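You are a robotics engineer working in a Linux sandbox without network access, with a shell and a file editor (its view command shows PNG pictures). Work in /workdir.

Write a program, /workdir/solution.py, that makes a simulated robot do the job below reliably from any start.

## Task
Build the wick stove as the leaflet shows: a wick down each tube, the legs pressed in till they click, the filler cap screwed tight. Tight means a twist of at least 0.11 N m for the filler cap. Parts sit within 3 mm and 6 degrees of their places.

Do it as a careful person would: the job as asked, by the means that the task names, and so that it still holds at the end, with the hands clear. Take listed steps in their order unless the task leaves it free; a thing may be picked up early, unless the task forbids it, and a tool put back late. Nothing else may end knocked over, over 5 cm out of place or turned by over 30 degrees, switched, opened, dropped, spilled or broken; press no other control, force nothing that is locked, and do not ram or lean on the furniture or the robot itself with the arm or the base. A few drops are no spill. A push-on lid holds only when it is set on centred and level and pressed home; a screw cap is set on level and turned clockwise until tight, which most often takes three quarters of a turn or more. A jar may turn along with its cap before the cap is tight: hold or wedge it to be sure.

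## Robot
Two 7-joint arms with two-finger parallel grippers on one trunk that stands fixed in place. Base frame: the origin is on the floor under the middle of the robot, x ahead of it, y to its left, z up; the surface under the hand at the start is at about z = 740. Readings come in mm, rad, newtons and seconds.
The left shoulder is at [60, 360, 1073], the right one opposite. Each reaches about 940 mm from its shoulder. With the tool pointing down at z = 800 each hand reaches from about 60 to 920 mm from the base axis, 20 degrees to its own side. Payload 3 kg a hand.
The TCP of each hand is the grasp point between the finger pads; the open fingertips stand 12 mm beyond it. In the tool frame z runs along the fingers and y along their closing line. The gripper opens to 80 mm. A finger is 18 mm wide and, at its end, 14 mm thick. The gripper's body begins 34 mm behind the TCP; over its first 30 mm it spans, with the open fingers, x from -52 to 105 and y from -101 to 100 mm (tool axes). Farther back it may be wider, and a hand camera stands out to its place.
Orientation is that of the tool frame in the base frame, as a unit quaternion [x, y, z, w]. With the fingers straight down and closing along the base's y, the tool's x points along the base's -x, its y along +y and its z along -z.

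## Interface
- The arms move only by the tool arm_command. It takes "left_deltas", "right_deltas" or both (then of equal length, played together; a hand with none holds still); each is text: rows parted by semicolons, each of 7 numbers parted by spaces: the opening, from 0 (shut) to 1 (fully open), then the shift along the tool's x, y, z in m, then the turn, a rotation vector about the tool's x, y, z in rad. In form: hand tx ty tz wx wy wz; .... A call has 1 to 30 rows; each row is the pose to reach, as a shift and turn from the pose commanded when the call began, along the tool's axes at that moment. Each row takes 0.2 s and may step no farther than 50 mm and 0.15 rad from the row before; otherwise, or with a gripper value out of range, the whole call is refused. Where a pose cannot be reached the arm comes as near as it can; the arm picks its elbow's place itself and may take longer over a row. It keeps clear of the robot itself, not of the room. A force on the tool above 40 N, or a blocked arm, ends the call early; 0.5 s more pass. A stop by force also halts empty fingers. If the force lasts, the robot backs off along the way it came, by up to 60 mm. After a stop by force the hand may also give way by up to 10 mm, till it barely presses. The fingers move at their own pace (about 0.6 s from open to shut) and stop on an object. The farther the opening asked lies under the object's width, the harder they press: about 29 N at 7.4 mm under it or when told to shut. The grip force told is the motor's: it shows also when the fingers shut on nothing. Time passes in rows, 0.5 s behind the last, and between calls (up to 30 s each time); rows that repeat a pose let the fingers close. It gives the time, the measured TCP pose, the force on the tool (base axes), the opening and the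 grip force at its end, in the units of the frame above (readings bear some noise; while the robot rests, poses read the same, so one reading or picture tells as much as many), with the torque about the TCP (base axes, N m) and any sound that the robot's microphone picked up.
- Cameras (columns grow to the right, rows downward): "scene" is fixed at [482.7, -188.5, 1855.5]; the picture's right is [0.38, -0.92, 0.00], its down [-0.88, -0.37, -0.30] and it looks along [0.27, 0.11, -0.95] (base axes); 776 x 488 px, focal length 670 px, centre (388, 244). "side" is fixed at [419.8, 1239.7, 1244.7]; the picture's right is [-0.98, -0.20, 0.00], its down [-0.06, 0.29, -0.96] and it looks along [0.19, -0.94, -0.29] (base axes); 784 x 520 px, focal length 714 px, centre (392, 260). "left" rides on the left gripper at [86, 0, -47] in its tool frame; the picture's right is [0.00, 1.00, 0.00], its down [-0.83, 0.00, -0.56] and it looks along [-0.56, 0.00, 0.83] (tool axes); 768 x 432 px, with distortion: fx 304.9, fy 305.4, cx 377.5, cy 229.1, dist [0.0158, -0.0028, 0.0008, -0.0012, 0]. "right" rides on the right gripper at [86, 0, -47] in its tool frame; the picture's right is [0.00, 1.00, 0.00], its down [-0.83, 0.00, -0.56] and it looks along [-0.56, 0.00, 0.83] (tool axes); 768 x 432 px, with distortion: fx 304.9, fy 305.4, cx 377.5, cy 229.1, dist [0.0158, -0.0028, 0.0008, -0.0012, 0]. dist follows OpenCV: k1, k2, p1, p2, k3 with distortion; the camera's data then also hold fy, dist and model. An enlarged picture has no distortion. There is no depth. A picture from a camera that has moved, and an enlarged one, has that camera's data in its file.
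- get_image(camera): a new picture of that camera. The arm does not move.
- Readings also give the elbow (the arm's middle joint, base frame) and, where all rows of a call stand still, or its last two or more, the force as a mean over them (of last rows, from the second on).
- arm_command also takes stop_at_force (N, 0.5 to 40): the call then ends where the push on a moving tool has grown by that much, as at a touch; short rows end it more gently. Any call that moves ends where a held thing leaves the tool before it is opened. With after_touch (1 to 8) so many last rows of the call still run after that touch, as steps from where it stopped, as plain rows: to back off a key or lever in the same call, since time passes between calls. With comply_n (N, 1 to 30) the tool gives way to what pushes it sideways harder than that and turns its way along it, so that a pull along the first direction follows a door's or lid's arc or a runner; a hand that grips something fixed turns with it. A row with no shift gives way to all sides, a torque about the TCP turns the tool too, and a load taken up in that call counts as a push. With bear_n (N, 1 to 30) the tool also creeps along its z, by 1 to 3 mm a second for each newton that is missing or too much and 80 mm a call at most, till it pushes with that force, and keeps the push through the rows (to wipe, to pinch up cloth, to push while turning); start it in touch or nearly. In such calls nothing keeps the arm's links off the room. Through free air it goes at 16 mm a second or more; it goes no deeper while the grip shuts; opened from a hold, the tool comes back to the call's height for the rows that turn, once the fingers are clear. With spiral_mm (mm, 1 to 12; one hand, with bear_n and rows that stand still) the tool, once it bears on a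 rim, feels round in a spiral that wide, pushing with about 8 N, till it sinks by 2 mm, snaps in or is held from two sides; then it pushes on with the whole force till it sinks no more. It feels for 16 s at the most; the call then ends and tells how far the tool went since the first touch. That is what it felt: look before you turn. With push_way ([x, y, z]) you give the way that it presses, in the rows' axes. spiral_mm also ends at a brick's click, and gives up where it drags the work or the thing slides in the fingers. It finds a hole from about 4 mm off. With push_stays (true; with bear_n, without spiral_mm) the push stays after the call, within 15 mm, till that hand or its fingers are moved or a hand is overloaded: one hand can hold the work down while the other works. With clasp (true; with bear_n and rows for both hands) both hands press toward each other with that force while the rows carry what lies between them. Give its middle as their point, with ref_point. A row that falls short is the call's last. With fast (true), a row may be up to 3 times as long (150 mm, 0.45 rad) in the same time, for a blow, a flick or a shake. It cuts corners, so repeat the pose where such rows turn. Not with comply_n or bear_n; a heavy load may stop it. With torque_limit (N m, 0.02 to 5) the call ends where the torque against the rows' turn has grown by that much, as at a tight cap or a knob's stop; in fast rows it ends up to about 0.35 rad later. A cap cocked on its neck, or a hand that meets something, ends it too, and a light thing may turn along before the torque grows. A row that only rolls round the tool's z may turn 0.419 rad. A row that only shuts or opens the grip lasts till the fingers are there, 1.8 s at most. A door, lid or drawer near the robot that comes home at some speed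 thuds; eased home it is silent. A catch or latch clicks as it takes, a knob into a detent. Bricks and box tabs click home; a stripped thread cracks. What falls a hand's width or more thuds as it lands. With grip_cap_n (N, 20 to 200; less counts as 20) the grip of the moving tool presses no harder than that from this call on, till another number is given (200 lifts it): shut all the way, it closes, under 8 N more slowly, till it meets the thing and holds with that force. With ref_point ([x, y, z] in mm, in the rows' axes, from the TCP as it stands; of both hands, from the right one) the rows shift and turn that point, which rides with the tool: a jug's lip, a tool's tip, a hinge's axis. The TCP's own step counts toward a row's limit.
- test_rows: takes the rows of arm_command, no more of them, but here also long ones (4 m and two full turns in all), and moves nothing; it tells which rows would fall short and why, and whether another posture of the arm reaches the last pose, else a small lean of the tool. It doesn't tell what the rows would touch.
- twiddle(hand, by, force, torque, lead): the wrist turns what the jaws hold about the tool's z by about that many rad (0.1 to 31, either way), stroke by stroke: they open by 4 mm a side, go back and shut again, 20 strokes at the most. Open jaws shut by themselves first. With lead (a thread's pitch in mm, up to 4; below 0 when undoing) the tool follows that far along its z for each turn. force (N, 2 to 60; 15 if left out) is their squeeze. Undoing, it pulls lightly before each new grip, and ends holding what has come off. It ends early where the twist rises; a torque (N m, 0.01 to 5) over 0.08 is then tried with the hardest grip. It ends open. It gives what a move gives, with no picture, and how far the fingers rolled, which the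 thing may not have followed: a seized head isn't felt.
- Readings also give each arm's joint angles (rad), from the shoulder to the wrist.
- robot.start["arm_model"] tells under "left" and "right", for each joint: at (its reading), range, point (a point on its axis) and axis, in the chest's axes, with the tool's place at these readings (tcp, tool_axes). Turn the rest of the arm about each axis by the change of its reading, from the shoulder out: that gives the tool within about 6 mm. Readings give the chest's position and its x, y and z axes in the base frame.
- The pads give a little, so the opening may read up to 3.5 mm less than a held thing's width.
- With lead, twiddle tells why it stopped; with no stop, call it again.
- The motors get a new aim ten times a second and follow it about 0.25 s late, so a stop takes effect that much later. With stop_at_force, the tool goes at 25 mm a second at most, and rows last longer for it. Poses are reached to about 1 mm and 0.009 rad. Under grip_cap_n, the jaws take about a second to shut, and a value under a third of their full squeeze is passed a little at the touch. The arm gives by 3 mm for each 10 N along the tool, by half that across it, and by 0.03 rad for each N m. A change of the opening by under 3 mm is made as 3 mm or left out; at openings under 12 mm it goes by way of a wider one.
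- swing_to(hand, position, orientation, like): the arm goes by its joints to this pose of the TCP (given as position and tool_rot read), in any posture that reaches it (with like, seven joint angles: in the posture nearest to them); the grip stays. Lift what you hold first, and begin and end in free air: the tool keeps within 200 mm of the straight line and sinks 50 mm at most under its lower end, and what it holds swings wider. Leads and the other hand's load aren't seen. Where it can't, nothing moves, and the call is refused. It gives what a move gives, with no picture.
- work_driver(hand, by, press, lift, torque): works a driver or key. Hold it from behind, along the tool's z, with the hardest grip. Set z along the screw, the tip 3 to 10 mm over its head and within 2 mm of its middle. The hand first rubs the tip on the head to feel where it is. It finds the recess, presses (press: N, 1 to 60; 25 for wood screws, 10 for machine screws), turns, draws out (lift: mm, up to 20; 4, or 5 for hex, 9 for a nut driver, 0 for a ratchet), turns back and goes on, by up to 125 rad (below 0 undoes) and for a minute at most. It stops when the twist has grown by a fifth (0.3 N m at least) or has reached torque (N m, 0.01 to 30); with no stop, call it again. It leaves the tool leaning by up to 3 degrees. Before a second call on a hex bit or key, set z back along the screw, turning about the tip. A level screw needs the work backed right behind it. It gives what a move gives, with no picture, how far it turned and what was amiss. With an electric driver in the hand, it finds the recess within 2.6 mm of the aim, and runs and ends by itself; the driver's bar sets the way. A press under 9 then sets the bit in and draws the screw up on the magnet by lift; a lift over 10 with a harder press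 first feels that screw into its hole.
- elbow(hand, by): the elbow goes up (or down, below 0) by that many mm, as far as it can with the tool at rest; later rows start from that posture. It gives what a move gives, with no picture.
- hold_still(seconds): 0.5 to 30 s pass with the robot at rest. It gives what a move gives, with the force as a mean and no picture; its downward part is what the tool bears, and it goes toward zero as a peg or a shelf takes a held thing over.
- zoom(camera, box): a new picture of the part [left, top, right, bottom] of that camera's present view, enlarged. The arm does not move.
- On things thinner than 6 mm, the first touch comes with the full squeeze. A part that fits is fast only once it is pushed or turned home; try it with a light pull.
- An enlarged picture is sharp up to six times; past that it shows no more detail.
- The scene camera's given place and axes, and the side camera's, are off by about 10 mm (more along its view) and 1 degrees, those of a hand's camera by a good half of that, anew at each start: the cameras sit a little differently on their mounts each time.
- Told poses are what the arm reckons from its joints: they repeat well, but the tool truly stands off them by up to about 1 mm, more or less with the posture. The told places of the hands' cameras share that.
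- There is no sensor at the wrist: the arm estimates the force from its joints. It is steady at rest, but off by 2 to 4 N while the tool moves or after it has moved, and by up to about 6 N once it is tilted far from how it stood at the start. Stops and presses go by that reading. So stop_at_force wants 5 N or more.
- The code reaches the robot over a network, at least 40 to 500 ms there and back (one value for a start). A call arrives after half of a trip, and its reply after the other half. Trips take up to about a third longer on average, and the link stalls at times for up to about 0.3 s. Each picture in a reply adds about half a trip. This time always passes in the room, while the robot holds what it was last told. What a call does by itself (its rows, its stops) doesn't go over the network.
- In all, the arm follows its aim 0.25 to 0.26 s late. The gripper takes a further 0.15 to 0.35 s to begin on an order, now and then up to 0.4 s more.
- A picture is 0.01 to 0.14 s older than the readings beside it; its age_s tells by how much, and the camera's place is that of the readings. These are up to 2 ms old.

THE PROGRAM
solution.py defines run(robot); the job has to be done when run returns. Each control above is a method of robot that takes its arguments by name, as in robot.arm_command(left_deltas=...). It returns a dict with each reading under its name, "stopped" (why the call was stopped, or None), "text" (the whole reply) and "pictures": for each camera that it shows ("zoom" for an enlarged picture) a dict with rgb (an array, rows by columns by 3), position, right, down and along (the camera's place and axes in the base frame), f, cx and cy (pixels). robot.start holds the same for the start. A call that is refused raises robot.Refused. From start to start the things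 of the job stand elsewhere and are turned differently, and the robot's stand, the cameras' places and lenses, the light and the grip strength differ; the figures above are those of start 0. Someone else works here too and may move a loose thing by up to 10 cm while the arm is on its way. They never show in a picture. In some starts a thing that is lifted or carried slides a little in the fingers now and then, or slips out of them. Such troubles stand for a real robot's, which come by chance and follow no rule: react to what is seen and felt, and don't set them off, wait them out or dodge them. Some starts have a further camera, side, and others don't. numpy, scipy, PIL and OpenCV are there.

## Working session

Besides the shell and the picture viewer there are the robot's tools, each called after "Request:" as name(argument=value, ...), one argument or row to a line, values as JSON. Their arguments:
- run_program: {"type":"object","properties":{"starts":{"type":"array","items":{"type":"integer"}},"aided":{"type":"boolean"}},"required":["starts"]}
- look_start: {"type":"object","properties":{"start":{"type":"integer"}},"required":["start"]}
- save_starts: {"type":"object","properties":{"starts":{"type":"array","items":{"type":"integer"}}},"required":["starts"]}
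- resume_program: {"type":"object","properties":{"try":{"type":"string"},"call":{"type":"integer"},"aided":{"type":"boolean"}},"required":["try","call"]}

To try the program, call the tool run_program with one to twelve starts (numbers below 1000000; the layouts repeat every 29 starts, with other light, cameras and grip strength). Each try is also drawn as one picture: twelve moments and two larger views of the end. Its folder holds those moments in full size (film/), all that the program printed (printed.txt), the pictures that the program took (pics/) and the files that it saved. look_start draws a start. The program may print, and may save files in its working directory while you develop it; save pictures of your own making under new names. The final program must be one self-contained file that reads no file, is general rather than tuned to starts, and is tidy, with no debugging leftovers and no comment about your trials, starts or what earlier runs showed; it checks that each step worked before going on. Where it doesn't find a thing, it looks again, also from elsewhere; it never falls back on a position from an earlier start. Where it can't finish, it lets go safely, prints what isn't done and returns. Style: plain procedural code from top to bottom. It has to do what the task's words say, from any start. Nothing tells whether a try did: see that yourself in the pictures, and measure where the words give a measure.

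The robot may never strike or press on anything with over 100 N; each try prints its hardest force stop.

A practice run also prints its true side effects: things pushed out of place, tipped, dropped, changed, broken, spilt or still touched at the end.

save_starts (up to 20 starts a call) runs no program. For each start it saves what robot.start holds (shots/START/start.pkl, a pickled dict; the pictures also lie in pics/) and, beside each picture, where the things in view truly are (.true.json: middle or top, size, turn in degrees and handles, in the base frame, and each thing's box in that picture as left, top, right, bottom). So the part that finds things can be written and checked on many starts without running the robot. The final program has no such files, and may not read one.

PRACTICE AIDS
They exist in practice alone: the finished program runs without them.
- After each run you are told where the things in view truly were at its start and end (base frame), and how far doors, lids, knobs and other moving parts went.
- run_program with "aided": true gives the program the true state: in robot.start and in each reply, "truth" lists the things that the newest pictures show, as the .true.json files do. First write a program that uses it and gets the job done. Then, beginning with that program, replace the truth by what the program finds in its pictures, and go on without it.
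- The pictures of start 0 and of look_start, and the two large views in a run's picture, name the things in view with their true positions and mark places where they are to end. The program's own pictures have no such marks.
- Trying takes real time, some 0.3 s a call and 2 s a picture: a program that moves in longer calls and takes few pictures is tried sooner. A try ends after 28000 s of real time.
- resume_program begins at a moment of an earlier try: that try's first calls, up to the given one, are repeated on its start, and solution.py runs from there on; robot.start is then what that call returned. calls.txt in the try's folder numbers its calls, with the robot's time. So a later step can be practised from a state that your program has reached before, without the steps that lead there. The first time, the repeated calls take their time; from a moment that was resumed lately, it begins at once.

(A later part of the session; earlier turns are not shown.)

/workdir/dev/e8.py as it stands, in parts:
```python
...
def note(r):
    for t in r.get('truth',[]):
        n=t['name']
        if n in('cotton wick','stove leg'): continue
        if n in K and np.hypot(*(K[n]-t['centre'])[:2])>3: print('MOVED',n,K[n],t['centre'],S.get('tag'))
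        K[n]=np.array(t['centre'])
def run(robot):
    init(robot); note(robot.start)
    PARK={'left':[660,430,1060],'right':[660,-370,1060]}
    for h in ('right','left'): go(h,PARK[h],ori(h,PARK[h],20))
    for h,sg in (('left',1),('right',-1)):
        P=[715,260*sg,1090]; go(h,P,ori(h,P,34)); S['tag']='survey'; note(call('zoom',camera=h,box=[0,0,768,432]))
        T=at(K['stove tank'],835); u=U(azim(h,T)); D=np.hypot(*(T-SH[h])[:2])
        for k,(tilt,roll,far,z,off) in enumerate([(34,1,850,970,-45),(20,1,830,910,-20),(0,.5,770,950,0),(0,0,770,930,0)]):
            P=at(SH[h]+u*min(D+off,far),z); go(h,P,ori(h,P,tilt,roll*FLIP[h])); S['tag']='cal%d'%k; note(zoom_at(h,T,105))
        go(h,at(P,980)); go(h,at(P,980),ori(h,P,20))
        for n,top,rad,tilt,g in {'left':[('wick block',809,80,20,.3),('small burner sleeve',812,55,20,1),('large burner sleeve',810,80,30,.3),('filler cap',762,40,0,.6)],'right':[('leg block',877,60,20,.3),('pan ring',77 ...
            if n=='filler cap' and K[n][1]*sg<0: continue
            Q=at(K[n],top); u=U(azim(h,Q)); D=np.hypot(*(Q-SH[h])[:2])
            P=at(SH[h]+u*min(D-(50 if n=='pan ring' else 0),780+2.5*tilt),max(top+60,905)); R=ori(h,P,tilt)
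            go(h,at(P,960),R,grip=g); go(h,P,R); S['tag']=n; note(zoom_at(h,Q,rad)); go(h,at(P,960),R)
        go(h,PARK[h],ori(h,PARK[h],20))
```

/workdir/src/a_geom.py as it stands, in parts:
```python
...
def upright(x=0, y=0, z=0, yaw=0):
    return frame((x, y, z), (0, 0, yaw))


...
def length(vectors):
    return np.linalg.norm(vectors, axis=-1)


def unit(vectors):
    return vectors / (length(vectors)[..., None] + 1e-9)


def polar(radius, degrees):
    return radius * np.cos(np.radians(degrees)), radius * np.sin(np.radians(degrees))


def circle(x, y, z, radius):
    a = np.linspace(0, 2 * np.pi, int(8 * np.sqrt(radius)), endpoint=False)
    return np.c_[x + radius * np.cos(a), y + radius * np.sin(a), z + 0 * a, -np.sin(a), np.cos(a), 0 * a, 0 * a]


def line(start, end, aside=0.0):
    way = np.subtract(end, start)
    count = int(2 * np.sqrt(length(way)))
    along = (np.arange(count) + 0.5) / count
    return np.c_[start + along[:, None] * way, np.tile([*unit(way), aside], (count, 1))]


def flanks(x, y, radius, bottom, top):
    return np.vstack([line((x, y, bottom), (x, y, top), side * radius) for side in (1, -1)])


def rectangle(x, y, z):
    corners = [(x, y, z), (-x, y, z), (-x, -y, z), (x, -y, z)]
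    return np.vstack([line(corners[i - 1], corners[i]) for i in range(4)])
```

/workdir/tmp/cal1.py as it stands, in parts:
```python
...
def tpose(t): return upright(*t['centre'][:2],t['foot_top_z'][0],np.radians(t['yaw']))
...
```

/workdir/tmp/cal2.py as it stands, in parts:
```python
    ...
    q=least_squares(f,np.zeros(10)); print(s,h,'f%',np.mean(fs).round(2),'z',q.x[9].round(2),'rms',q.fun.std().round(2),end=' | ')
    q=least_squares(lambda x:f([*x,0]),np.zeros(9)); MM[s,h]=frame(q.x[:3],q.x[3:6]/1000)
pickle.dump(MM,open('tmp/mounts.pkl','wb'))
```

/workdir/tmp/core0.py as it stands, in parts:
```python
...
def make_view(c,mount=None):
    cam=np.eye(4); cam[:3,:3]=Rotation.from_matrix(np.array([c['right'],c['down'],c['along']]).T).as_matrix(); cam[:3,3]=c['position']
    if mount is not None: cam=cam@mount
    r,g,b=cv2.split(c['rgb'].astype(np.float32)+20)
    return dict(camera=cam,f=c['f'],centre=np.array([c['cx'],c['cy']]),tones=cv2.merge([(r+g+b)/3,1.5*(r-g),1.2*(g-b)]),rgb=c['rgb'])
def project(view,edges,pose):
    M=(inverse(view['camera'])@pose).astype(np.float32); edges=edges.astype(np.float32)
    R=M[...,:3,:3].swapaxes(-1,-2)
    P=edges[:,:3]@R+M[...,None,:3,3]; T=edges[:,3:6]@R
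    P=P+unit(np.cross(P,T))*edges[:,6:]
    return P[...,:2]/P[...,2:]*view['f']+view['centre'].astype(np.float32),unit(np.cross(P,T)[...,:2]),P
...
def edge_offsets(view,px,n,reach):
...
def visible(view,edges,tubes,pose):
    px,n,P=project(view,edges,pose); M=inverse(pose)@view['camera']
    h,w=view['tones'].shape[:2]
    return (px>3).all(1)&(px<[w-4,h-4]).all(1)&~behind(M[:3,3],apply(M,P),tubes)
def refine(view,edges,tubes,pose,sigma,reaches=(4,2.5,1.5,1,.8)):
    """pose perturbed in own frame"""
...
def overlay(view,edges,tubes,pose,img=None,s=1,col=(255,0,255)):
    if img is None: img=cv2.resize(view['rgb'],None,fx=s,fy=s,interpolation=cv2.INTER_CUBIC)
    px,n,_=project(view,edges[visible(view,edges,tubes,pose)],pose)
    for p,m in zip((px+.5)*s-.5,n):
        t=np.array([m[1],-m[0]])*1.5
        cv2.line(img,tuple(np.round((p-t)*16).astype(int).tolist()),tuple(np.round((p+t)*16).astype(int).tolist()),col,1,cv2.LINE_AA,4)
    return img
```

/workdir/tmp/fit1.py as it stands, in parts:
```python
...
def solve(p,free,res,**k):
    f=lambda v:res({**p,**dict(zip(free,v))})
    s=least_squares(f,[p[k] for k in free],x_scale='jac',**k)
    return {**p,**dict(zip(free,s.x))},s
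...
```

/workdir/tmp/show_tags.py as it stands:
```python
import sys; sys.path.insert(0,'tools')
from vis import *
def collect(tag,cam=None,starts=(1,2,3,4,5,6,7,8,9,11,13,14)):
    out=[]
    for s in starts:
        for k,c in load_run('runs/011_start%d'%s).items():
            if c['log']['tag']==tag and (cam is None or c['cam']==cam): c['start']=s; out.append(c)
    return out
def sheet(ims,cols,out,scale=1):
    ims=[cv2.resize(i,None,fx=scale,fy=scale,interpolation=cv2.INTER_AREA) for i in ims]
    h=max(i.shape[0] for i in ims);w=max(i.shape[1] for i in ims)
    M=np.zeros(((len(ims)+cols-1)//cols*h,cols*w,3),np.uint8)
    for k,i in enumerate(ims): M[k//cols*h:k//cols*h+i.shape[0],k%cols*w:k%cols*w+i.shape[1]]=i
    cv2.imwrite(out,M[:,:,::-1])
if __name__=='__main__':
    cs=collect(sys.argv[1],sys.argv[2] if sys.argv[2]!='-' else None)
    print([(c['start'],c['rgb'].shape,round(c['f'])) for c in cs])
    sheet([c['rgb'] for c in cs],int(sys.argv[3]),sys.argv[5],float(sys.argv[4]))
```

View /workdir/tmp/a.png

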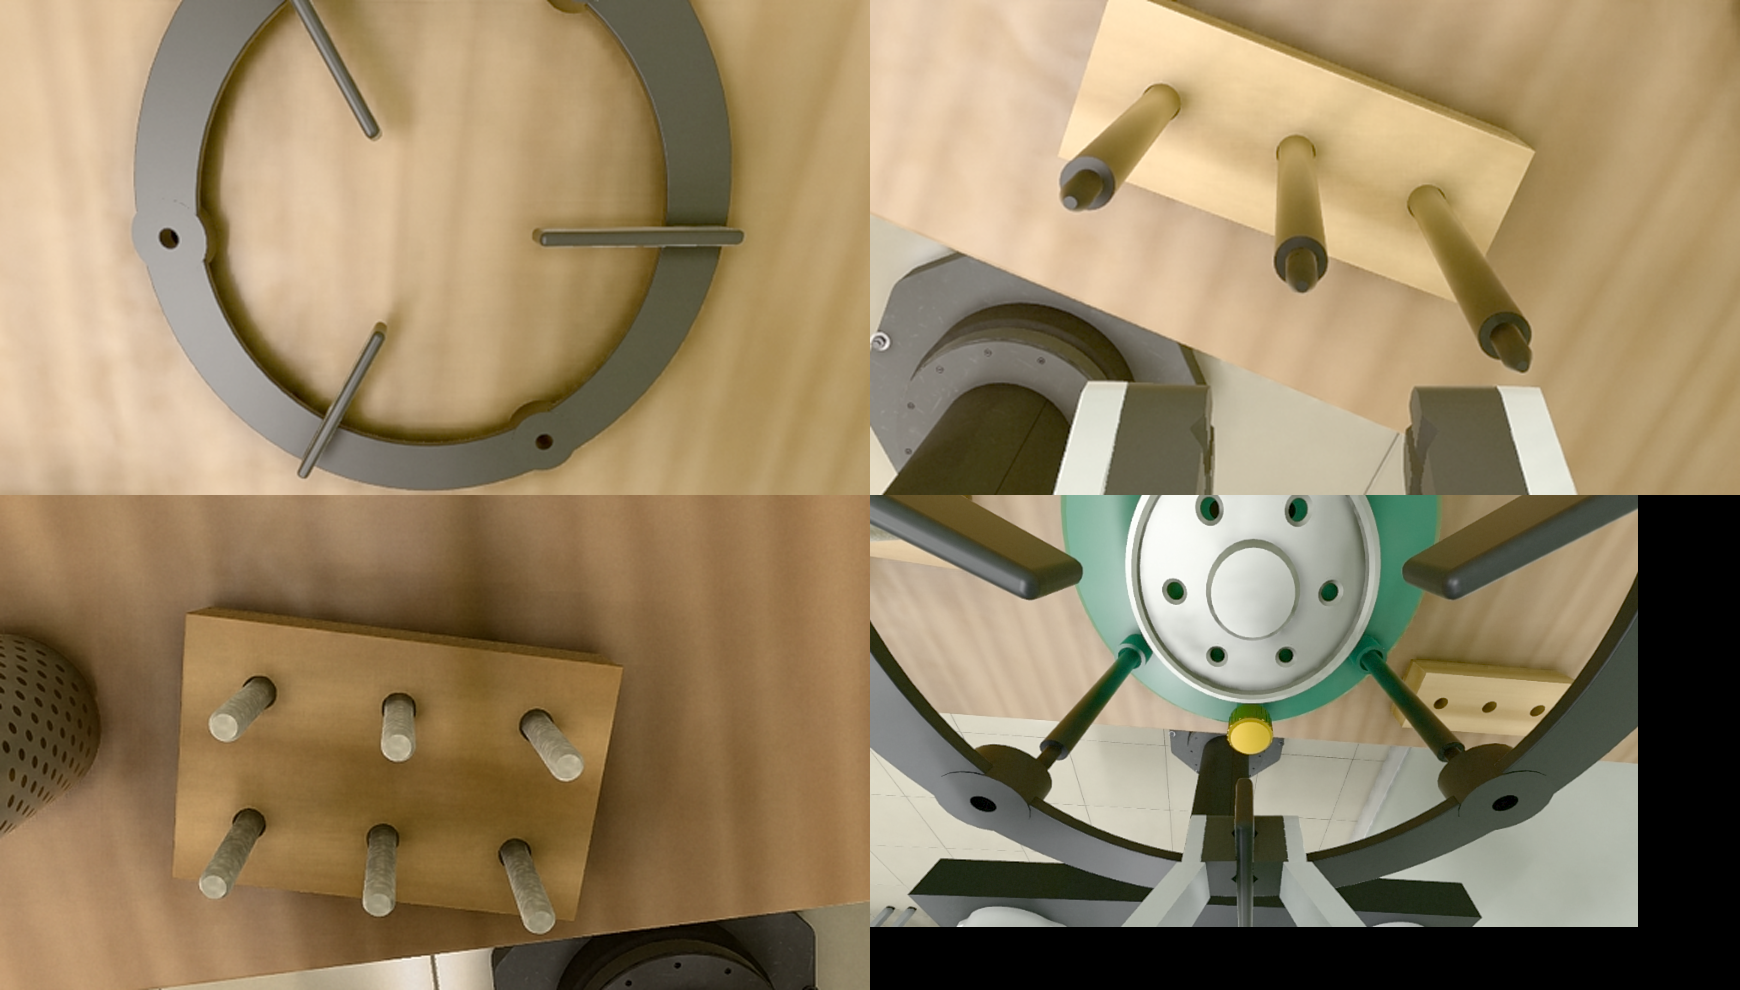

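```bash
cd /workdir && sed -i 's/f(\[\*x,0\])/f(np.r_[x,0])/' tmp/cal2.py && python tmp/cal2.py | tail -1; cat > tmp/dims.py <<'E'
import sys; sys.path.insert(0,'tools'); sys.path.insert(0,'tmp')
from cal1 import *
from show_tags import collect,sheet
MM=pickle.load(open('tmp/mounts.pkl','rb'))
G=lambda D:type('G',(),D)
def fl(x,y,r,a,b):
    e=flanks(x,y,r,round(a),round(b)); return e
def ring(D):
    g=G(D); E=[circle(0,0,g.zb,g.Ro),circle(0,0,g.zb,g.Ri),circle(0,0,g.zl,g.Ro),circle(0,0,g.zl,g.Ri)]
    for k in range(3):
        E+=[circle(*polar(g.rh,60+120*k),g.zb,g.r)]+[line((*polar(48,120*k),g.zf),(*polar(102,120*k),g.zf),s*g.t) for s in(1,-1)]
    return np.vstack(E),[(0,0,g.Ro,g.zl,g.zb),(0,0,g.Ri+.6,g.zl,g.zb)]
def leg(D):
    g=G(D); return np.vstack([fl(0,0,g.r,24,116),circle(0,0,g.z,g.r2),fl(0,0,g.p,118,127),circle(0,0,g.zt,g.rt)]),[(0,0,g.p,g.z,131)]
def wick(D):
    g=G(D); return np.vstack([fl(0,0,g.r,20,62),circle(0,0,g.z,g.r2),circle(0,0,20,g.h)]),[(0,0,4,0,60)]
def cap(D):
    g=G(D); return np.vstack([fl(0,0,g.r,1,19),circle(0,0,22,g.rt),circle(0,0,g.z,g.r2),circle(0,0,g.z0,g.r)]),[(0,0,15.5,0,g.z),(0,0,g.rt,g.z,22)]
def small(D):
    g=G(D); return np.vstack([fl(0,0,g.r,0,72),circle(0,0,g.z,g.rt),circle(0,0,0,g.r)]),[(0,0,28,0,g.z)]
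def large(D):
    g=G(D); return np.vstack([circle(0,0,g.z,g.r),circle(0,0,g.z,g.ri),circle(0,0,0,g.r0),circle(0,0,0,g.ri0)]),[(0,0,57,0,g.z),(0,0,54,0,g.z)]
def wb(D):
    g=G(D); return np.vstack([rectangle(g.x,g.y,26)]+[circle(i*g.p,j*g.q,26,g.r) for i in(-1,0,1) for j in(-1,1)]),[(i*40,j*20,4,6,69) for i in(-1,0,1) for j in(-1,1)]
def lb(D):
    g=G(D); return np.vstack([rectangle(g.x,g.y,30)]+[circle(i*g.p,0,30,g.r) for i in(-1,0,1)]),[(i*45,0,5.5,6,130) for i in(-1,0,1)]
jobs=[('pan ring','pan ring',ring,dict(zb=15,zl=11,Ro=105,Ri=85,rh=95,r=3.4,zf=28.5,t=2.5),30,.1),
('leg block','stove leg',leg,dict(r=5.5,z=117,r2=5.5,p=3,zt=131,rt=1.3),0,0),
('wick block','cotton wick',wick,dict(r=4,z=62,r2=3.8,h=4.7),0,0),
('filler cap','filler cap',cap,dict(r=15.8,rt=13.7,z=20,r2=15.5,z0=0),0,0),
('small burner sleeve','small burner sleeve',small,dict(r=28,z=72,rt=28),0,0),
('large burner sleeve','large burner sleeve',large,dict(r=57,z=70,ri=53.3,r0=57,ri0=53.3),0,0),
('wick block','wick block',wb,dict(x=62,y=40,p=40,q=20,r=4.7),0,.1),
('leg block','leg block',lb,dict(x=70,y=28,p=45,r=6),0,.1)]
ims=[]
for tag,name,model,D,dy,sy in jobs:
    R=[]
    for c in collect(tag)+(collect('survey') if 'sleeve' in tag else []):
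        if (c['start'],c['cam']) in MM:
            v=make_view(c,MM[c['start'],c['cam']])
            R+=[dict(v=v,T=tpose(t)@upright(yaw=np.radians(dy)),T0=tpose(t)@upright(yaw=np.radians(dy))) for t in c['log']['truth'] if t['name']==name][:3]
    keys=list(D)
    for it in range(4):
        E,TU=model(D); Es=[model({**D,k:D[k]+1e-2})[0] for k in keys]; HH=np.eye(len(keys));gg=np.zeros(len(keys))
        if any(len(e)!=len(E) for e in Es): D={k:v+.02 for k,v in D.items()}; continue
        for r in R:
            v=r['v']; r['T'],r['sup'],_=refine(v,E,TU,r['T'],[5,5,0,0,0,sy],(1.5,1,.8))
            vis=visible(v,E,TU,r['T']); px,n,P=project(v,E,r['T']); off,ok=edge_offsets(v,px,n,1.2*v['f']/P[:,2].mean()); ok&=vis
            if ok.sum()<10: continue
            f=lambda e,T:(((project(v,e,T)[0]-px)*n).sum(1)-off)[ok]
            r0=f(E,r['T']); w=1/(.7**2+r0**2)
            A=np.array([(f(e,r['T'])-r0)/1e-2 for e in Es]).T
            B=np.array([(f(E,r['T']@upright(d[0],d[1],0,d[2]/50))-r0)/1e-2 for d in np.eye(3)[:3 if sy else 2]*1e-2]).T
            A,B,r0=A*np.sqrt(w)[:,None],B*np.sqrt(w)[:,None],r0*np.sqrt(w)
            Q=np.linalg.qr(B)[0]; A=A-Q@(Q.T@A); HH+=A.T@A; gg-=A.T@r0
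        for k,d in zip(keys,np.linalg.solve(HH,gg)): D[k]+=1.2*d
    e=np.array([r['T'][:2,3]-r['T0'][:2,3] for r in R])
    print(name,{k:round(float(v),2) for k,v in D.items()},'err',e.std().round(2),abs(e).max().round(1),'sup',np.percentile([r['sup'] for r in R],[0,50]).round(2))
    ims.append(overlay(R[2]['v'],*model(D),R[2]['T'])[:,160:600])
sheet(ims,4,'tmp/a.png')
E
time python tmp/dims.py
```

```text
1 left f% -0.06 z -0.18 rms 0.21 | 1 right f% 0.07 z -1.45 rms 0.33 | 2 left f% -0.12 z 0.14 rms 0.17 | 2 right f% -0.05 z 0.12 rms 0.13 | 3 left f% 0.14 z -0.24 rms 0.22 | 3 right f% 0.05 z -0.42 rms 0.26 | 4 left f% -0.16 z -0.72 rms 0.2 | 4 right f% 0.09 z -0.85 rms 0.19 | 5 left f% 0.1 z -0.09 rms 0.14 | 5 right f% 0.07 z 0.31 rms 0.18 | 7 left f% 0.06 z 1.24 rms 0.18 | 7 right f% 0.11 z 0.73 rms 0.15 | 8 left f% -0.21 z -1.15 rms 0.22 | 8 right f% -0.11 z 0.63 rms 0.15 | 9 left f% 0.19 z 0.02 rms 0.18 | 9 right f% 0.2 z -0.67 rms 0.17 | 11 left f% 0.07 z -1.07 rms 0.25 | 11 right f% 0.07 z -0.19 rms 0.17 | 13 left f% -0.01 z 0.08 rms 0.17 | 13 right f% 0.05 z -0.34 rms 0.14 | 6 right f% 0.11 z -1.18 rms 0.11 | 14 right f% 0.1 z -1.51 rms 0.16 | pan ring {'zb': 13.12, 'zl': 13.02, 'Ro': 105.66, 'Ri': 84.14, 'rh': 95.18, 'r': 3.58, 'zf': 28.94, 't': 2.38} err 1.27 2.8 sup [0.29 0.88]
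stove leg {'r': 5.44, 'z': 117.5, 'r2': 5.49, 'p': 3.06, 'zt': 130.61, 'rt': 1.18} err 0.42 1.2 sup [0.79 0.92]
cotton wick {'r': 4.05, 'z': 60.73, 'r2': 4.08, 'h': 4.98} err 0.57 1.4 sup [0.79 0.86]
filler cap {'r': 16.21, 'rt': 13.99, 'z': 18.65, 'r2': 15.64, 'z0': 0.78} err 0.49 1.1 sup [0.84 0.87]
small burner sleeve {'r': 27.98, 'z': 68.81, 'rt': 27.98} err 0.54 2.3 sup [0.  0.9]
large burner sleeve {'r': 56.85, 'z': 70.77, 'ri': 53.62, 'r0': 56.26, 'ri0': 54.56} err 0.75 2.0 sup [0.   0.97]
wick block {'x': 61.78, 'y': 39.81, 'p': 40.01, 'q': 19.98, 'r': 4.97} err 0.45 0.9 sup [0.94 0.96]
leg block {'x': 70.1, 'y': 28.07, 'p': 45.06, 'r': 6.26} err 0.43 1.1 sup [0.94 0.98]
real	0m42.475s
user	0m41.907s
sys	0m0.607s
```

View /workdir/tmp/a.png

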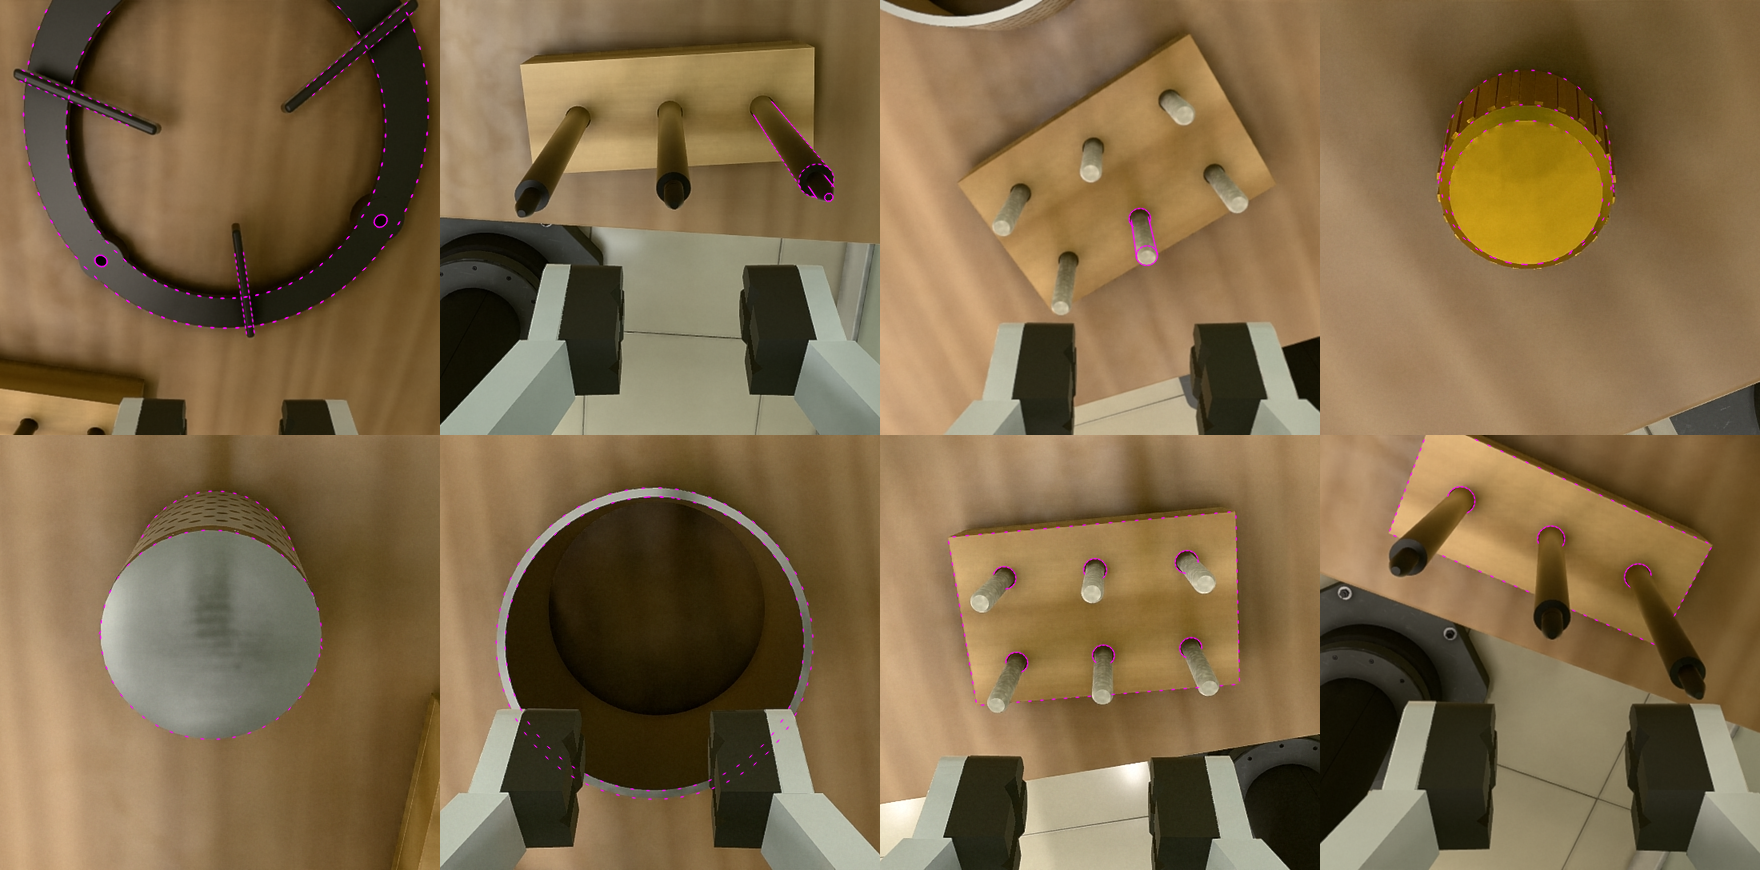

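```bash
cd /workdir && cat dev/e4.py dev/e5.py | cut -c1-260; head -c 1500 runs/007_start10/printed.txt; echo; tail -n 22 runs/007_start10/printed.txt | cut -c1-200
```

```text
def run(robot):
    init(robot)
    S['side']=robot.get_image(camera='side')['pictures']['side']
    h='right'
    N=at(tr('filler cap')[0]['centre'],837); T=at(truth('stove tank',S['r'])[0]['centre'],0); a=np.arctan2(*(N-T)[1::-1]); R=Rz(a)@R0
    go(h,at(N,900),R,grip=.55); go(h,at(N,860),R); move(h,N,R,step=5); move(h,N,R); jaws(h,0)
    for i in range(24):
        r=call('arm_command',right_deltas='0 0 0 0 0 0 .07;0 0 0 0 0 0 .14;0 0 0 0 0 0 .21;0 0 0 0 0 0 .21;0 0 0 0 0 0 .21',bear_n=4); show(h,'turn %d'%i)
        c=tr('filler cap',quiet=True)[0]; print('      ',c['yaw'],c['foot_top_z'],truth('stove tank',S['r'])[0]['yaw'],truth('stove tank',S['r'])[0]['centre'])
    jaws(h,37); go(h,at(N,900)); zoom_fixed('side',at(N,820),50)
def near(L,p): return min(L,key=lambda t:np.hypot(*(np.array(t['centre'][:2])-p[:2])))
def trn(name,p,cam):
    t=near(tr(name,cam,quiet=True),p); print('   TRUTH',name,t['centre'],t['tilt'],t['foot_top_z']); return t
def run(robot):
    init(robot)
    S['side']=robot.get_image(camera='side')['pictures']['side']
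    go('right',at(pose('right')[0],1000)); go('right',[550,-400,1050],ori('right',[550,-400],15))
    t=tr('stove tank')[0]; T=at(t['centre'],0); a=np.radians(t['yaw']-90)
    W=truth('cotton wick',S['r'])
    h='left'
    for k,(tilt,off) in enumerate([(20,0),(20,2),(0,0)]):
        P=at(W[2*k]['centre'],805); R=ori(h,P,tilt)
        go(h,at(P,950),R,grip=24/80); go(h,at(P,830),R); go(h,P,R,step=10); jaws(h,0); go(h,at(P,840),R,step=10); show(h); go(h,at(P,940),R)
        H=T+41*U(a+np.pi/6+k*2*np.pi/3)+[off,0,0]; R=ori(h,H,tilt); print('hole',H)
        go(h,at(H,940),R); move(h,at(H,900),R); trn('cotton wick',H,h); zoom_at(h,at(H,850),30)
        move(h,at(H,880),R,step=2,stop_at_force=6); trn('cotton wick',H,h)
        if not S['r']['stopped']: move(h,at(H,851),R,step=3,stop_at_force=6)
        trn('cotton wick',H,h)
        jaws(h,20); go(h,at(H,940)); trn('cotton wick',H,h)
    zoom_fixed('side',at(T,850),60)
    P=at(tr('small burner sleeve')[0]['centre'],802); R=ori(h,P,20)
    go(h,at(P,950),R,grip=1); P=at(tr('small burner sleeve')[0]['centre'],802); go(h,at(P,850),R); go(h,P,R,step=10); jaws(h,0); go(h,at(P,960),R)
    R=ori(h,T,20); go(h,at(T,960),R); move(h,at(T,925),R); trn('small burner sleeve',T,h)
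    move(h,at(T,890),R,step=2,stop_at_force=6); jaws(h,75); go(h,at(T,980)); trn('small burner sleeve',T,h)
    G=at(tr('large burner sleeve')[0]['centre'],802); R=ori(h,G,30)
    go(h,at(G,950)-[100,0,0],R,grip=.3); G=at(tr('large burner sleeve')[0]['centre'],802); b=azim(h,G)
    R=Rz(.35)@ori(h,G,30); P=G+55.5*U(b+np.pi/2+.35)
    move(h,at(P,850),R); move(h,P,R,step=10,stop_at_force=8); print(S['r']['left_joint angles']); jaws(h,0); move(h,at(P,1000),R)
    b=azim(h,T); R=ori(h,T,30); P=T+55.5*U(b+np.pi/2); go(h,at(P,1000),R); t=trn('large burner sleeve',T,h); P=P+T-at(t['centre'],0)
    move(h,at(P,930),R,step=10); trn('large burner sleeve',T,h)
    move(h,at(P,890),R,step=2,stop_at_force=6); jaws(h,14); go(h,at(P,980)); trn('large burner sleeve',T,h)
    go(h,[550,400,1050],ori(h,[550,400],15)); zoom_fixed('side',at(T,850),80)
    h='right'
    L=tr('stove leg')
    for k,tilt in enumerate((0,20,20)):
        P=at(L[k]['centre'],850); R=ori(h,P,tilt)
        go(h,at(P,1050),R,grip=26/80); go(h,at(P,900),R); go(h,P,R,step=10); jaws(h,0); go(h,at(P,890),R,step=10); show(h); go(h,at(P,1040),R)
        t=tr('stove tank')[0]; T=at(t['centre'],0); a=np.radians(t['yaw']-90)
        H=T+95*U(a+np.pi/3+k*2*np.pi/3); R=ori(h,H,tilt); print('socket',H)
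        go(h,at(H,1040),R); move(h,at(H,925),R); t=trn('stove leg',H,h); zoom_at(h,at(H,830),30)
        r=move(h,at(H,880),R,step=2,stop_at_force=6); trn('stove leg',H,'side')
        for i in range(8):
            r=call('arm_command',right_deltas=';'.join('0 %f %f %f 0 0 0'%tuple(R.T@[0,0,-d/1000]) for d in (1,2,2,2))); show(h,'push')
            if r['right_ft_force'][2]>30: break
        trn('stove leg',H,'side')
        jaws(h,24); go(h,at(H,1040)); trn('stove leg',H,'side')
    go(h,[550,-400,1050],ori(h,[550,-400],15)); zoom_fixed('side',at(T,850),100)
   TRUTH filler cap [597.0, -23.0, 824.0] 100.0 0 [813.0, 835.0] 
mv e[-0.3 -0.3 -0.3] t 117.7 p [596.7, -23.3, 836.7] F [-0.7, -0.5, 1.6] M [0.04, 0.02, -0.06] w 44.0 g 0.0  
mv e[-0.4 -0.4 -0.3] t 118.5 p [596.6, -23.4, 836.7] F [-0.9, -0.6, 1.9] M [0.04, -0.02, -0.04] w 44.0 g 0.0  
jaws 0 t 120.4 p [596.6, -23.3, 836.8] F [-0.7, -0.1, 2.3] M [0.0, 0.02, -0.06] w 31.2 g 22.6  
turn 0 t 122.0 p [596.6, -23.3, 836.7] F [-0.8, 1.0, 4.0] M [-0.11, 0.1, -0.07] w 31.2 g 23.0  
       88.0 [813.0, 835.0] -79.0 [692.0, -3.0, 792.0]
turn 1 t 123.8 p [596.6, -23.3, 836.6] F [-0.2, 1.8, 3.1] M [-0.08, 0.05, 0.05] w 31.2 g 23.1  
       75.0 [813.0, 835.0] -79.0 [692.0, -3.0, 792.0]
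turn 2 t 125.6 p [596.6, -23.3, 836.5] F [0.3, -0.1, 3.6] M [0.09, 0.14, 0.1] w 31.2 g 23.0  
       64.0 [812.0, 834.0] -79.0 [692.0, -3.0, 792.0]
turn 3 t 127.4 p [596.6, -23.3, 836.4] F [-1.2, 0.6, 3.4] M [0.02, -0.03, 0.08] w 31.2 g 23.1  
       52.0 [812.0, 834.0] -79.0 [692.0, -3.0, 792.0]
turn 4 t 129.2 p [596.6, -23.3, 836.3] F [-1.3, 1.0, 4.3] M [-0.07, -0.11, 0.1] w 31.2 g 22.9  
       39.0 [812.0, 834.0] -79.0 [692.0, -3.0, 792.0]
turn 5 t 131.0 p [596.6, -23.3, 836.2] F [0.0, 3.3, 2.5] M [-0.2, -0.01, -0.04] w 31.2 g 23.5  
       28.0 [812.0, 834.0] -79.0 [692.0, -3.0, 792.0]
turn 6 t 132.7 p [596.9, -23.4, 836.0] F [-0.8, 1.3, 4.1] M [-0.12, 0.09, -0.01] w 31.2 g 23.4  
       15.0 [812.0, 834.0] -79.0 [692.0, -3.0, 792.0]
turn 7 t 134.5 p [596.9, -23.5, 835.9] F [-0.3, 0.4, 3.9] M [-0.04, 
       -51.0 [811.0, 833.0] -79.0 [692.0, -4.0, 792.0]
turn 14 t 147.1 p [596.9, -23.1, 834.1] F [-1.1, 0.4, 4.2] M [0.11, -0.04, 0.12] w 31.0 g 23.0  
       -51.0 [811.0, 833.0] -79.0 [692.0, -4.0, 792.0]
turn 15 t 148.9 p [596.7, -23.1, 833.7] F [0.3, 0.7, 3.4] M [0.07, 0.06, 0.18] w 31.0 g 23.4  
       -51.0 [811.0, 833.0] -79.0 [692.0, -4.0, 792.0]
turn 16 t 150.8 p [596.2, -22.9, 833.4] F [-0.9, 0.0, 5.1] M [0.01, 0.33, 0.14] w 31.0 g 23.1  
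       -51.0 [811.0, 834.0] -79.0 [692.0, -4.0, 792.0]
turn 17 t 152.5 p [596.7, -23.0, 833.1] F [-1.3, -0.6, 3.8] M [0.07, 0.04, 0.14] w 31.2 g 23.3  
       -51.0 [811.0, 833.0] -79.0 [692.0, -4.0, 792.0]
turn 18 t 154.3 p [597.0, -23.2, 832.5] F [0.0, 0.7, 2.9] M [-0.01, 0.15, 0.16] w 30.8 g 23.2  
       -51.0 [811.0, 833.0] -79.0 [692.0, -4.0, 792.0]
turn 19 t 156.1 p [597.2, -23.5, 832.0] F [-0.8, 0.6, 3.5] M [-0.04, 0.08, 0.2] w 31.2 g 22.9  
       -51.0 [811.0, 833.0] -79.0 [692.0, -4.0, 792.0]
turn 20 t 158.0 p [596.5, -22.2, 831.6] F [-4.3, 0.9, 3.2] M [0.17, -0.59, 0.26] w 30.8 g 22.9  
       -51.0 [811.0, 834.0] -79.0 [692.0, -4.0, 792.0]
turn 21 t 159.8 p [597.0, -22.2, 831.7] F [-1.1, 3.2, 4.6] M [-0.04, -0.11, 0.32] w 30.5 g 22.7  
       -55.0 [811.0, 834.0] -83.0 [694.0, -12.0, 792.0]
turn 22 t 161.7 p [597.2, -23.4, 831.4] F [-1.5, 0.6, 4.0] M [-0.07, 0.06, 0.13] w 31.2 g 23.2  
       -57.0 [811.0, 833.0] -85.0 [694.0, -16.0, 792.0]
turn 23 t 163.4 p [597.4, -22.1, 831.7] F [-1.8, 1.3, 5.0] M [-0.12, -0.13, 0.48] w 30.8 g 22.7  
       -58.0 [811.0, 834.0] -86.0 [693.0, -17.0, 792.0]
jaws 37 t 165.5 p [597.5, -22.0, 831.6] F [-0.3, 0.9, -0.5] M [0.0, -0.14, 0.12] w 37.0 g 0.2  
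```

```bash
cd /workdir && python - <<'E'
import json
for s in (6,14):
    for l in json.load(open('runs/011_start%d/log.json'%s))[:6]:
        print(s,l['tag'],l['left_position'],[(t['centre'],t['yaw']) for t in l['truth'] if t['name']=='stove tank'])
E
cat > src/b_model.py <<'E'


def mouth(x, y, z, outer, inner, depth):
    return np.vstack([circle(x, y, z, outer), circle(x, y, z - depth, inner)])


def shape(edges, solids, repeats=0):
    return dict(edges=np.vstack(edges), solids=solids, repeats=repeats)


TUBES = [polar(41, 30 + 60 * i) for i in range(6)]
SOCKETS = [polar(95, 60 + 120 * i) for i in range(3)]
WICK_HOLES = [(x, y) for x in (-40, 0, 40) for y in (-20, 20)]
LEG_HOLES = [(x, 0) for x in (-45, 0, 45)]
SHAPES = {
    'tank': shape(
        [circle(0, 0, 103.1, 62.5), circle(0, 0, 103.1, 59.9), circle(0, 0, 104, 21), mouth(0, 0, 50, 113, 119.7, 8.3),
         circle(97, 0, 85.3, 8.4), flanks(97, 0, 11, 52, 82)]
        + [mouth(x, y, 95.4, 6.5, 4.4, 2.3) for x, y in TUBES]
        + [mouth(x, y, 70.1, 7.8, 5.7, 2) for x, y in SOCKETS] + [circle(x, y, 70.1, 10.5) for x, y in SOCKETS],
        [(0, 0, 0, 119.7, 0, 41.7), (0, 0, 0, 113, 0, 50), (0, 0, 0, 62.5, 50, 92), (0, 0, 59, 62.5, 92, 103),
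         (0, 0, 0, 23.5, 92, 101), (97, 0, 0, 11, 50, 84)] + [(x, y, 0, 10.5, 50, 68) for x, y in SOCKETS], 1),
    'ring': shape(
        [circle(0, 0, z, r) for z in (10, 14) for r in (85, 105)] + [circle(x, y, 14, 3.5) for x, y in SOCKETS]
        + [line((*polar(48, a), 28.7), (*polar(102, a), 28.7), side) for a in (0, 120, 240) for side in (-2.4, 2.4)],
        [(0, 0, 85, 105, 10, 14)] + [(x, y, 0, 12, 0, 14) for x, y in SOCKETS], 3),
    'large sleeve': shape(
        [circle(0, 0, z, r) for z in (0, 70.4) for r in (53.7, 56.9)] + [flanks(0, 0, 56.9, 0, 70)],
        [(0, 0, 53.7, 56.9, 0, 70.4)]),
    'leg block': shape([rectangle(70, 28, 30)] + [circle(x, y, 30, 6.3) for x, y in LEG_HOLES], [], 2),
    'wick block': shape([rectangle(62, 40, 26)] + [circle(x, y, 26, 5) for x, y in WICK_HOLES], [], 2),
    'small sleeve': shape([circle(0, 0, 0, 28), circle(0, 0, 69, 28), flanks(0, 0, 28, 0, 69)], [(0, 0, 0, 28, 0, 69)]),
    'cap': shape([circle(0, 0, 0.5, 16), mouth(0, 0, 22, 14, 15.7, 3.3), flanks(0, 0, 16.1, 1, 18)],
                 [(0, 0, 0, 15.7, 0.5, 18.7), (0, 0, 0, 14, 1, 22)]),
    'wick': shape([circle(0, 0, 2, 4), circle(0, 0, 61, 4), flanks(0, 0, 4, 2, 61)], [(0, 0, 0, 4, 2, 61)]),
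    'leg': shape([circle(0, 0, 2, 5.5), circle(0, 0, 117.5, 5.5), flanks(0, 0, 5.5, 2, 117), flanks(0, 0, 3, 118, 127)],
                 [(0, 0, 0, 5.5, 2, 117.5), (0, 0, 0, 3, 117, 130)]),
}
E
cat > tmp/ring.py <<'E'
import sys; sys.path.insert(0,'tools'); sys.path.insert(0,'tmp')
import core0
from core0 import *
def behind(eye,P,solids):
    hid=np.zeros(len(P),bool); D=unit(eye-P)
    for x,y,ri,ro,z0,z1 in solids:
        ends=np.sort((np.array([z0+.2,z1-.2])-P[:,2:])/D[:,2:],1).clip(0,length(eye-P)[:,None])
        o=P[:,:2]-(x,y); mid=(-(o*D[:,:2]).sum(1)/((D[:,:2]**2).sum(1)+1e-9)).clip(*ends.T)
        rho=length(o[:,None]+np.c_[ends,mid][...,None]*D[:,None,:2])
        hid|=(ends[:,1]>ends[:,0])&(rho.min(1)<ro-.3)&(rho.max(1)>ri+.3)
    return hid
core0.behind=behind
s=open('tmp/dims.py').read()
s=s.replace("[(0,0,g.Ro,g.zl,g.zb),(0,0,g.Ri+.6,g.zl,g.zb)]","[(0,0,g.Ri,g.Ro,g.zl,g.zb)]").replace("in jobs:","in jobs[:1]:").replace("zb=15,zl=11","zb=14.01,zl=10").replace("if 'sleeve' in tag else []","if 1 else []").replace("range(4):","range(7):")
s=s.replace("if (c['start'],c['cam']) in MM:","if (c['start'],c['cam']) in MM and c['cam']=='right':").replace("sheet(ims,4,'tmp/a.png')","print(e.round(1).tolist())")
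exec(s)
E
python tmp/ring.py
```

```text
6 survey [716.1, 260.8, 1089.1] [([779.0, 65.0, 792.0], -92.0)]
6 cal0 [738.2, 81.1, 972.0] [([779.0, 65.0, 792.0], -92.0)]
6 cal1 [759.5, 72.6, 910.3] [([830.0, 139.0, 792.0], -92.0)]
6 cal2 [772.3, 67.7, 949.5] [([836.0, 147.0, 792.0], -92.0)]
6 cal3 [772.6, 67.2, 929.3] [([836.0, 147.0, 792.0], -92.0)]
6 wick block [591.0, 287.2, 905.4] [([836.0, 147.0, 792.0], -92.0)]
14 survey [715.3, 259.6, 1090.6] [([837.0, -42.0, 792.0], -6.0)]
14 cal0 [795.3, -22.5, 972.4] [([837.0, -42.0, 792.0], -6.0)]
14 cal1 [797.4, -21.3, 909.6] [([782.0, -60.0, 792.0], -7.0)]
14 cal2 [744.9, 6.1, 949.0] [([780.0, -61.0, 792.0], -7.0)]
14 cal3 [743.9, 7.1, 930.2] [([780.0, -61.0, 792.0], -7.0)]
14 wick block [721.6, 184.6, 905.1] [([780.0, -61.0, 792.0], -7.0)]
pan ring {'zb': 13.56, 'zl': 13.56, 'Ro': 105.47, 'Ri': 83.82, 'rh': 94.91, 'r': 3.5, 'zf': 29.8, 't': 2.39} err 1.36 2.8 sup [0.84 0.9 ]
[[-2.8, 0.1], [1.0, 1.2], [-0.0, 1.0], [-0.5, -1.7], [0.0, -1.6], [0.4, -1.5], [2.2, -1.3], [-1.7, -0.8], [1.8, -0.9], [-2.2, 0.2], [-1.1, 2.1], [-0.4, 1.5], [-1.7, 0.6], [1.0, 1.4], [-0.1, 1.7], [-0.0, -0.9], [0.1, -1.1], [0.0, -1.2], [2.2, -1.2], [-1.4, -0.7], [1.7, -0.2], [-2.5, 0.5], [-0.3, 2.2], [-1.1, 2.2]]
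```

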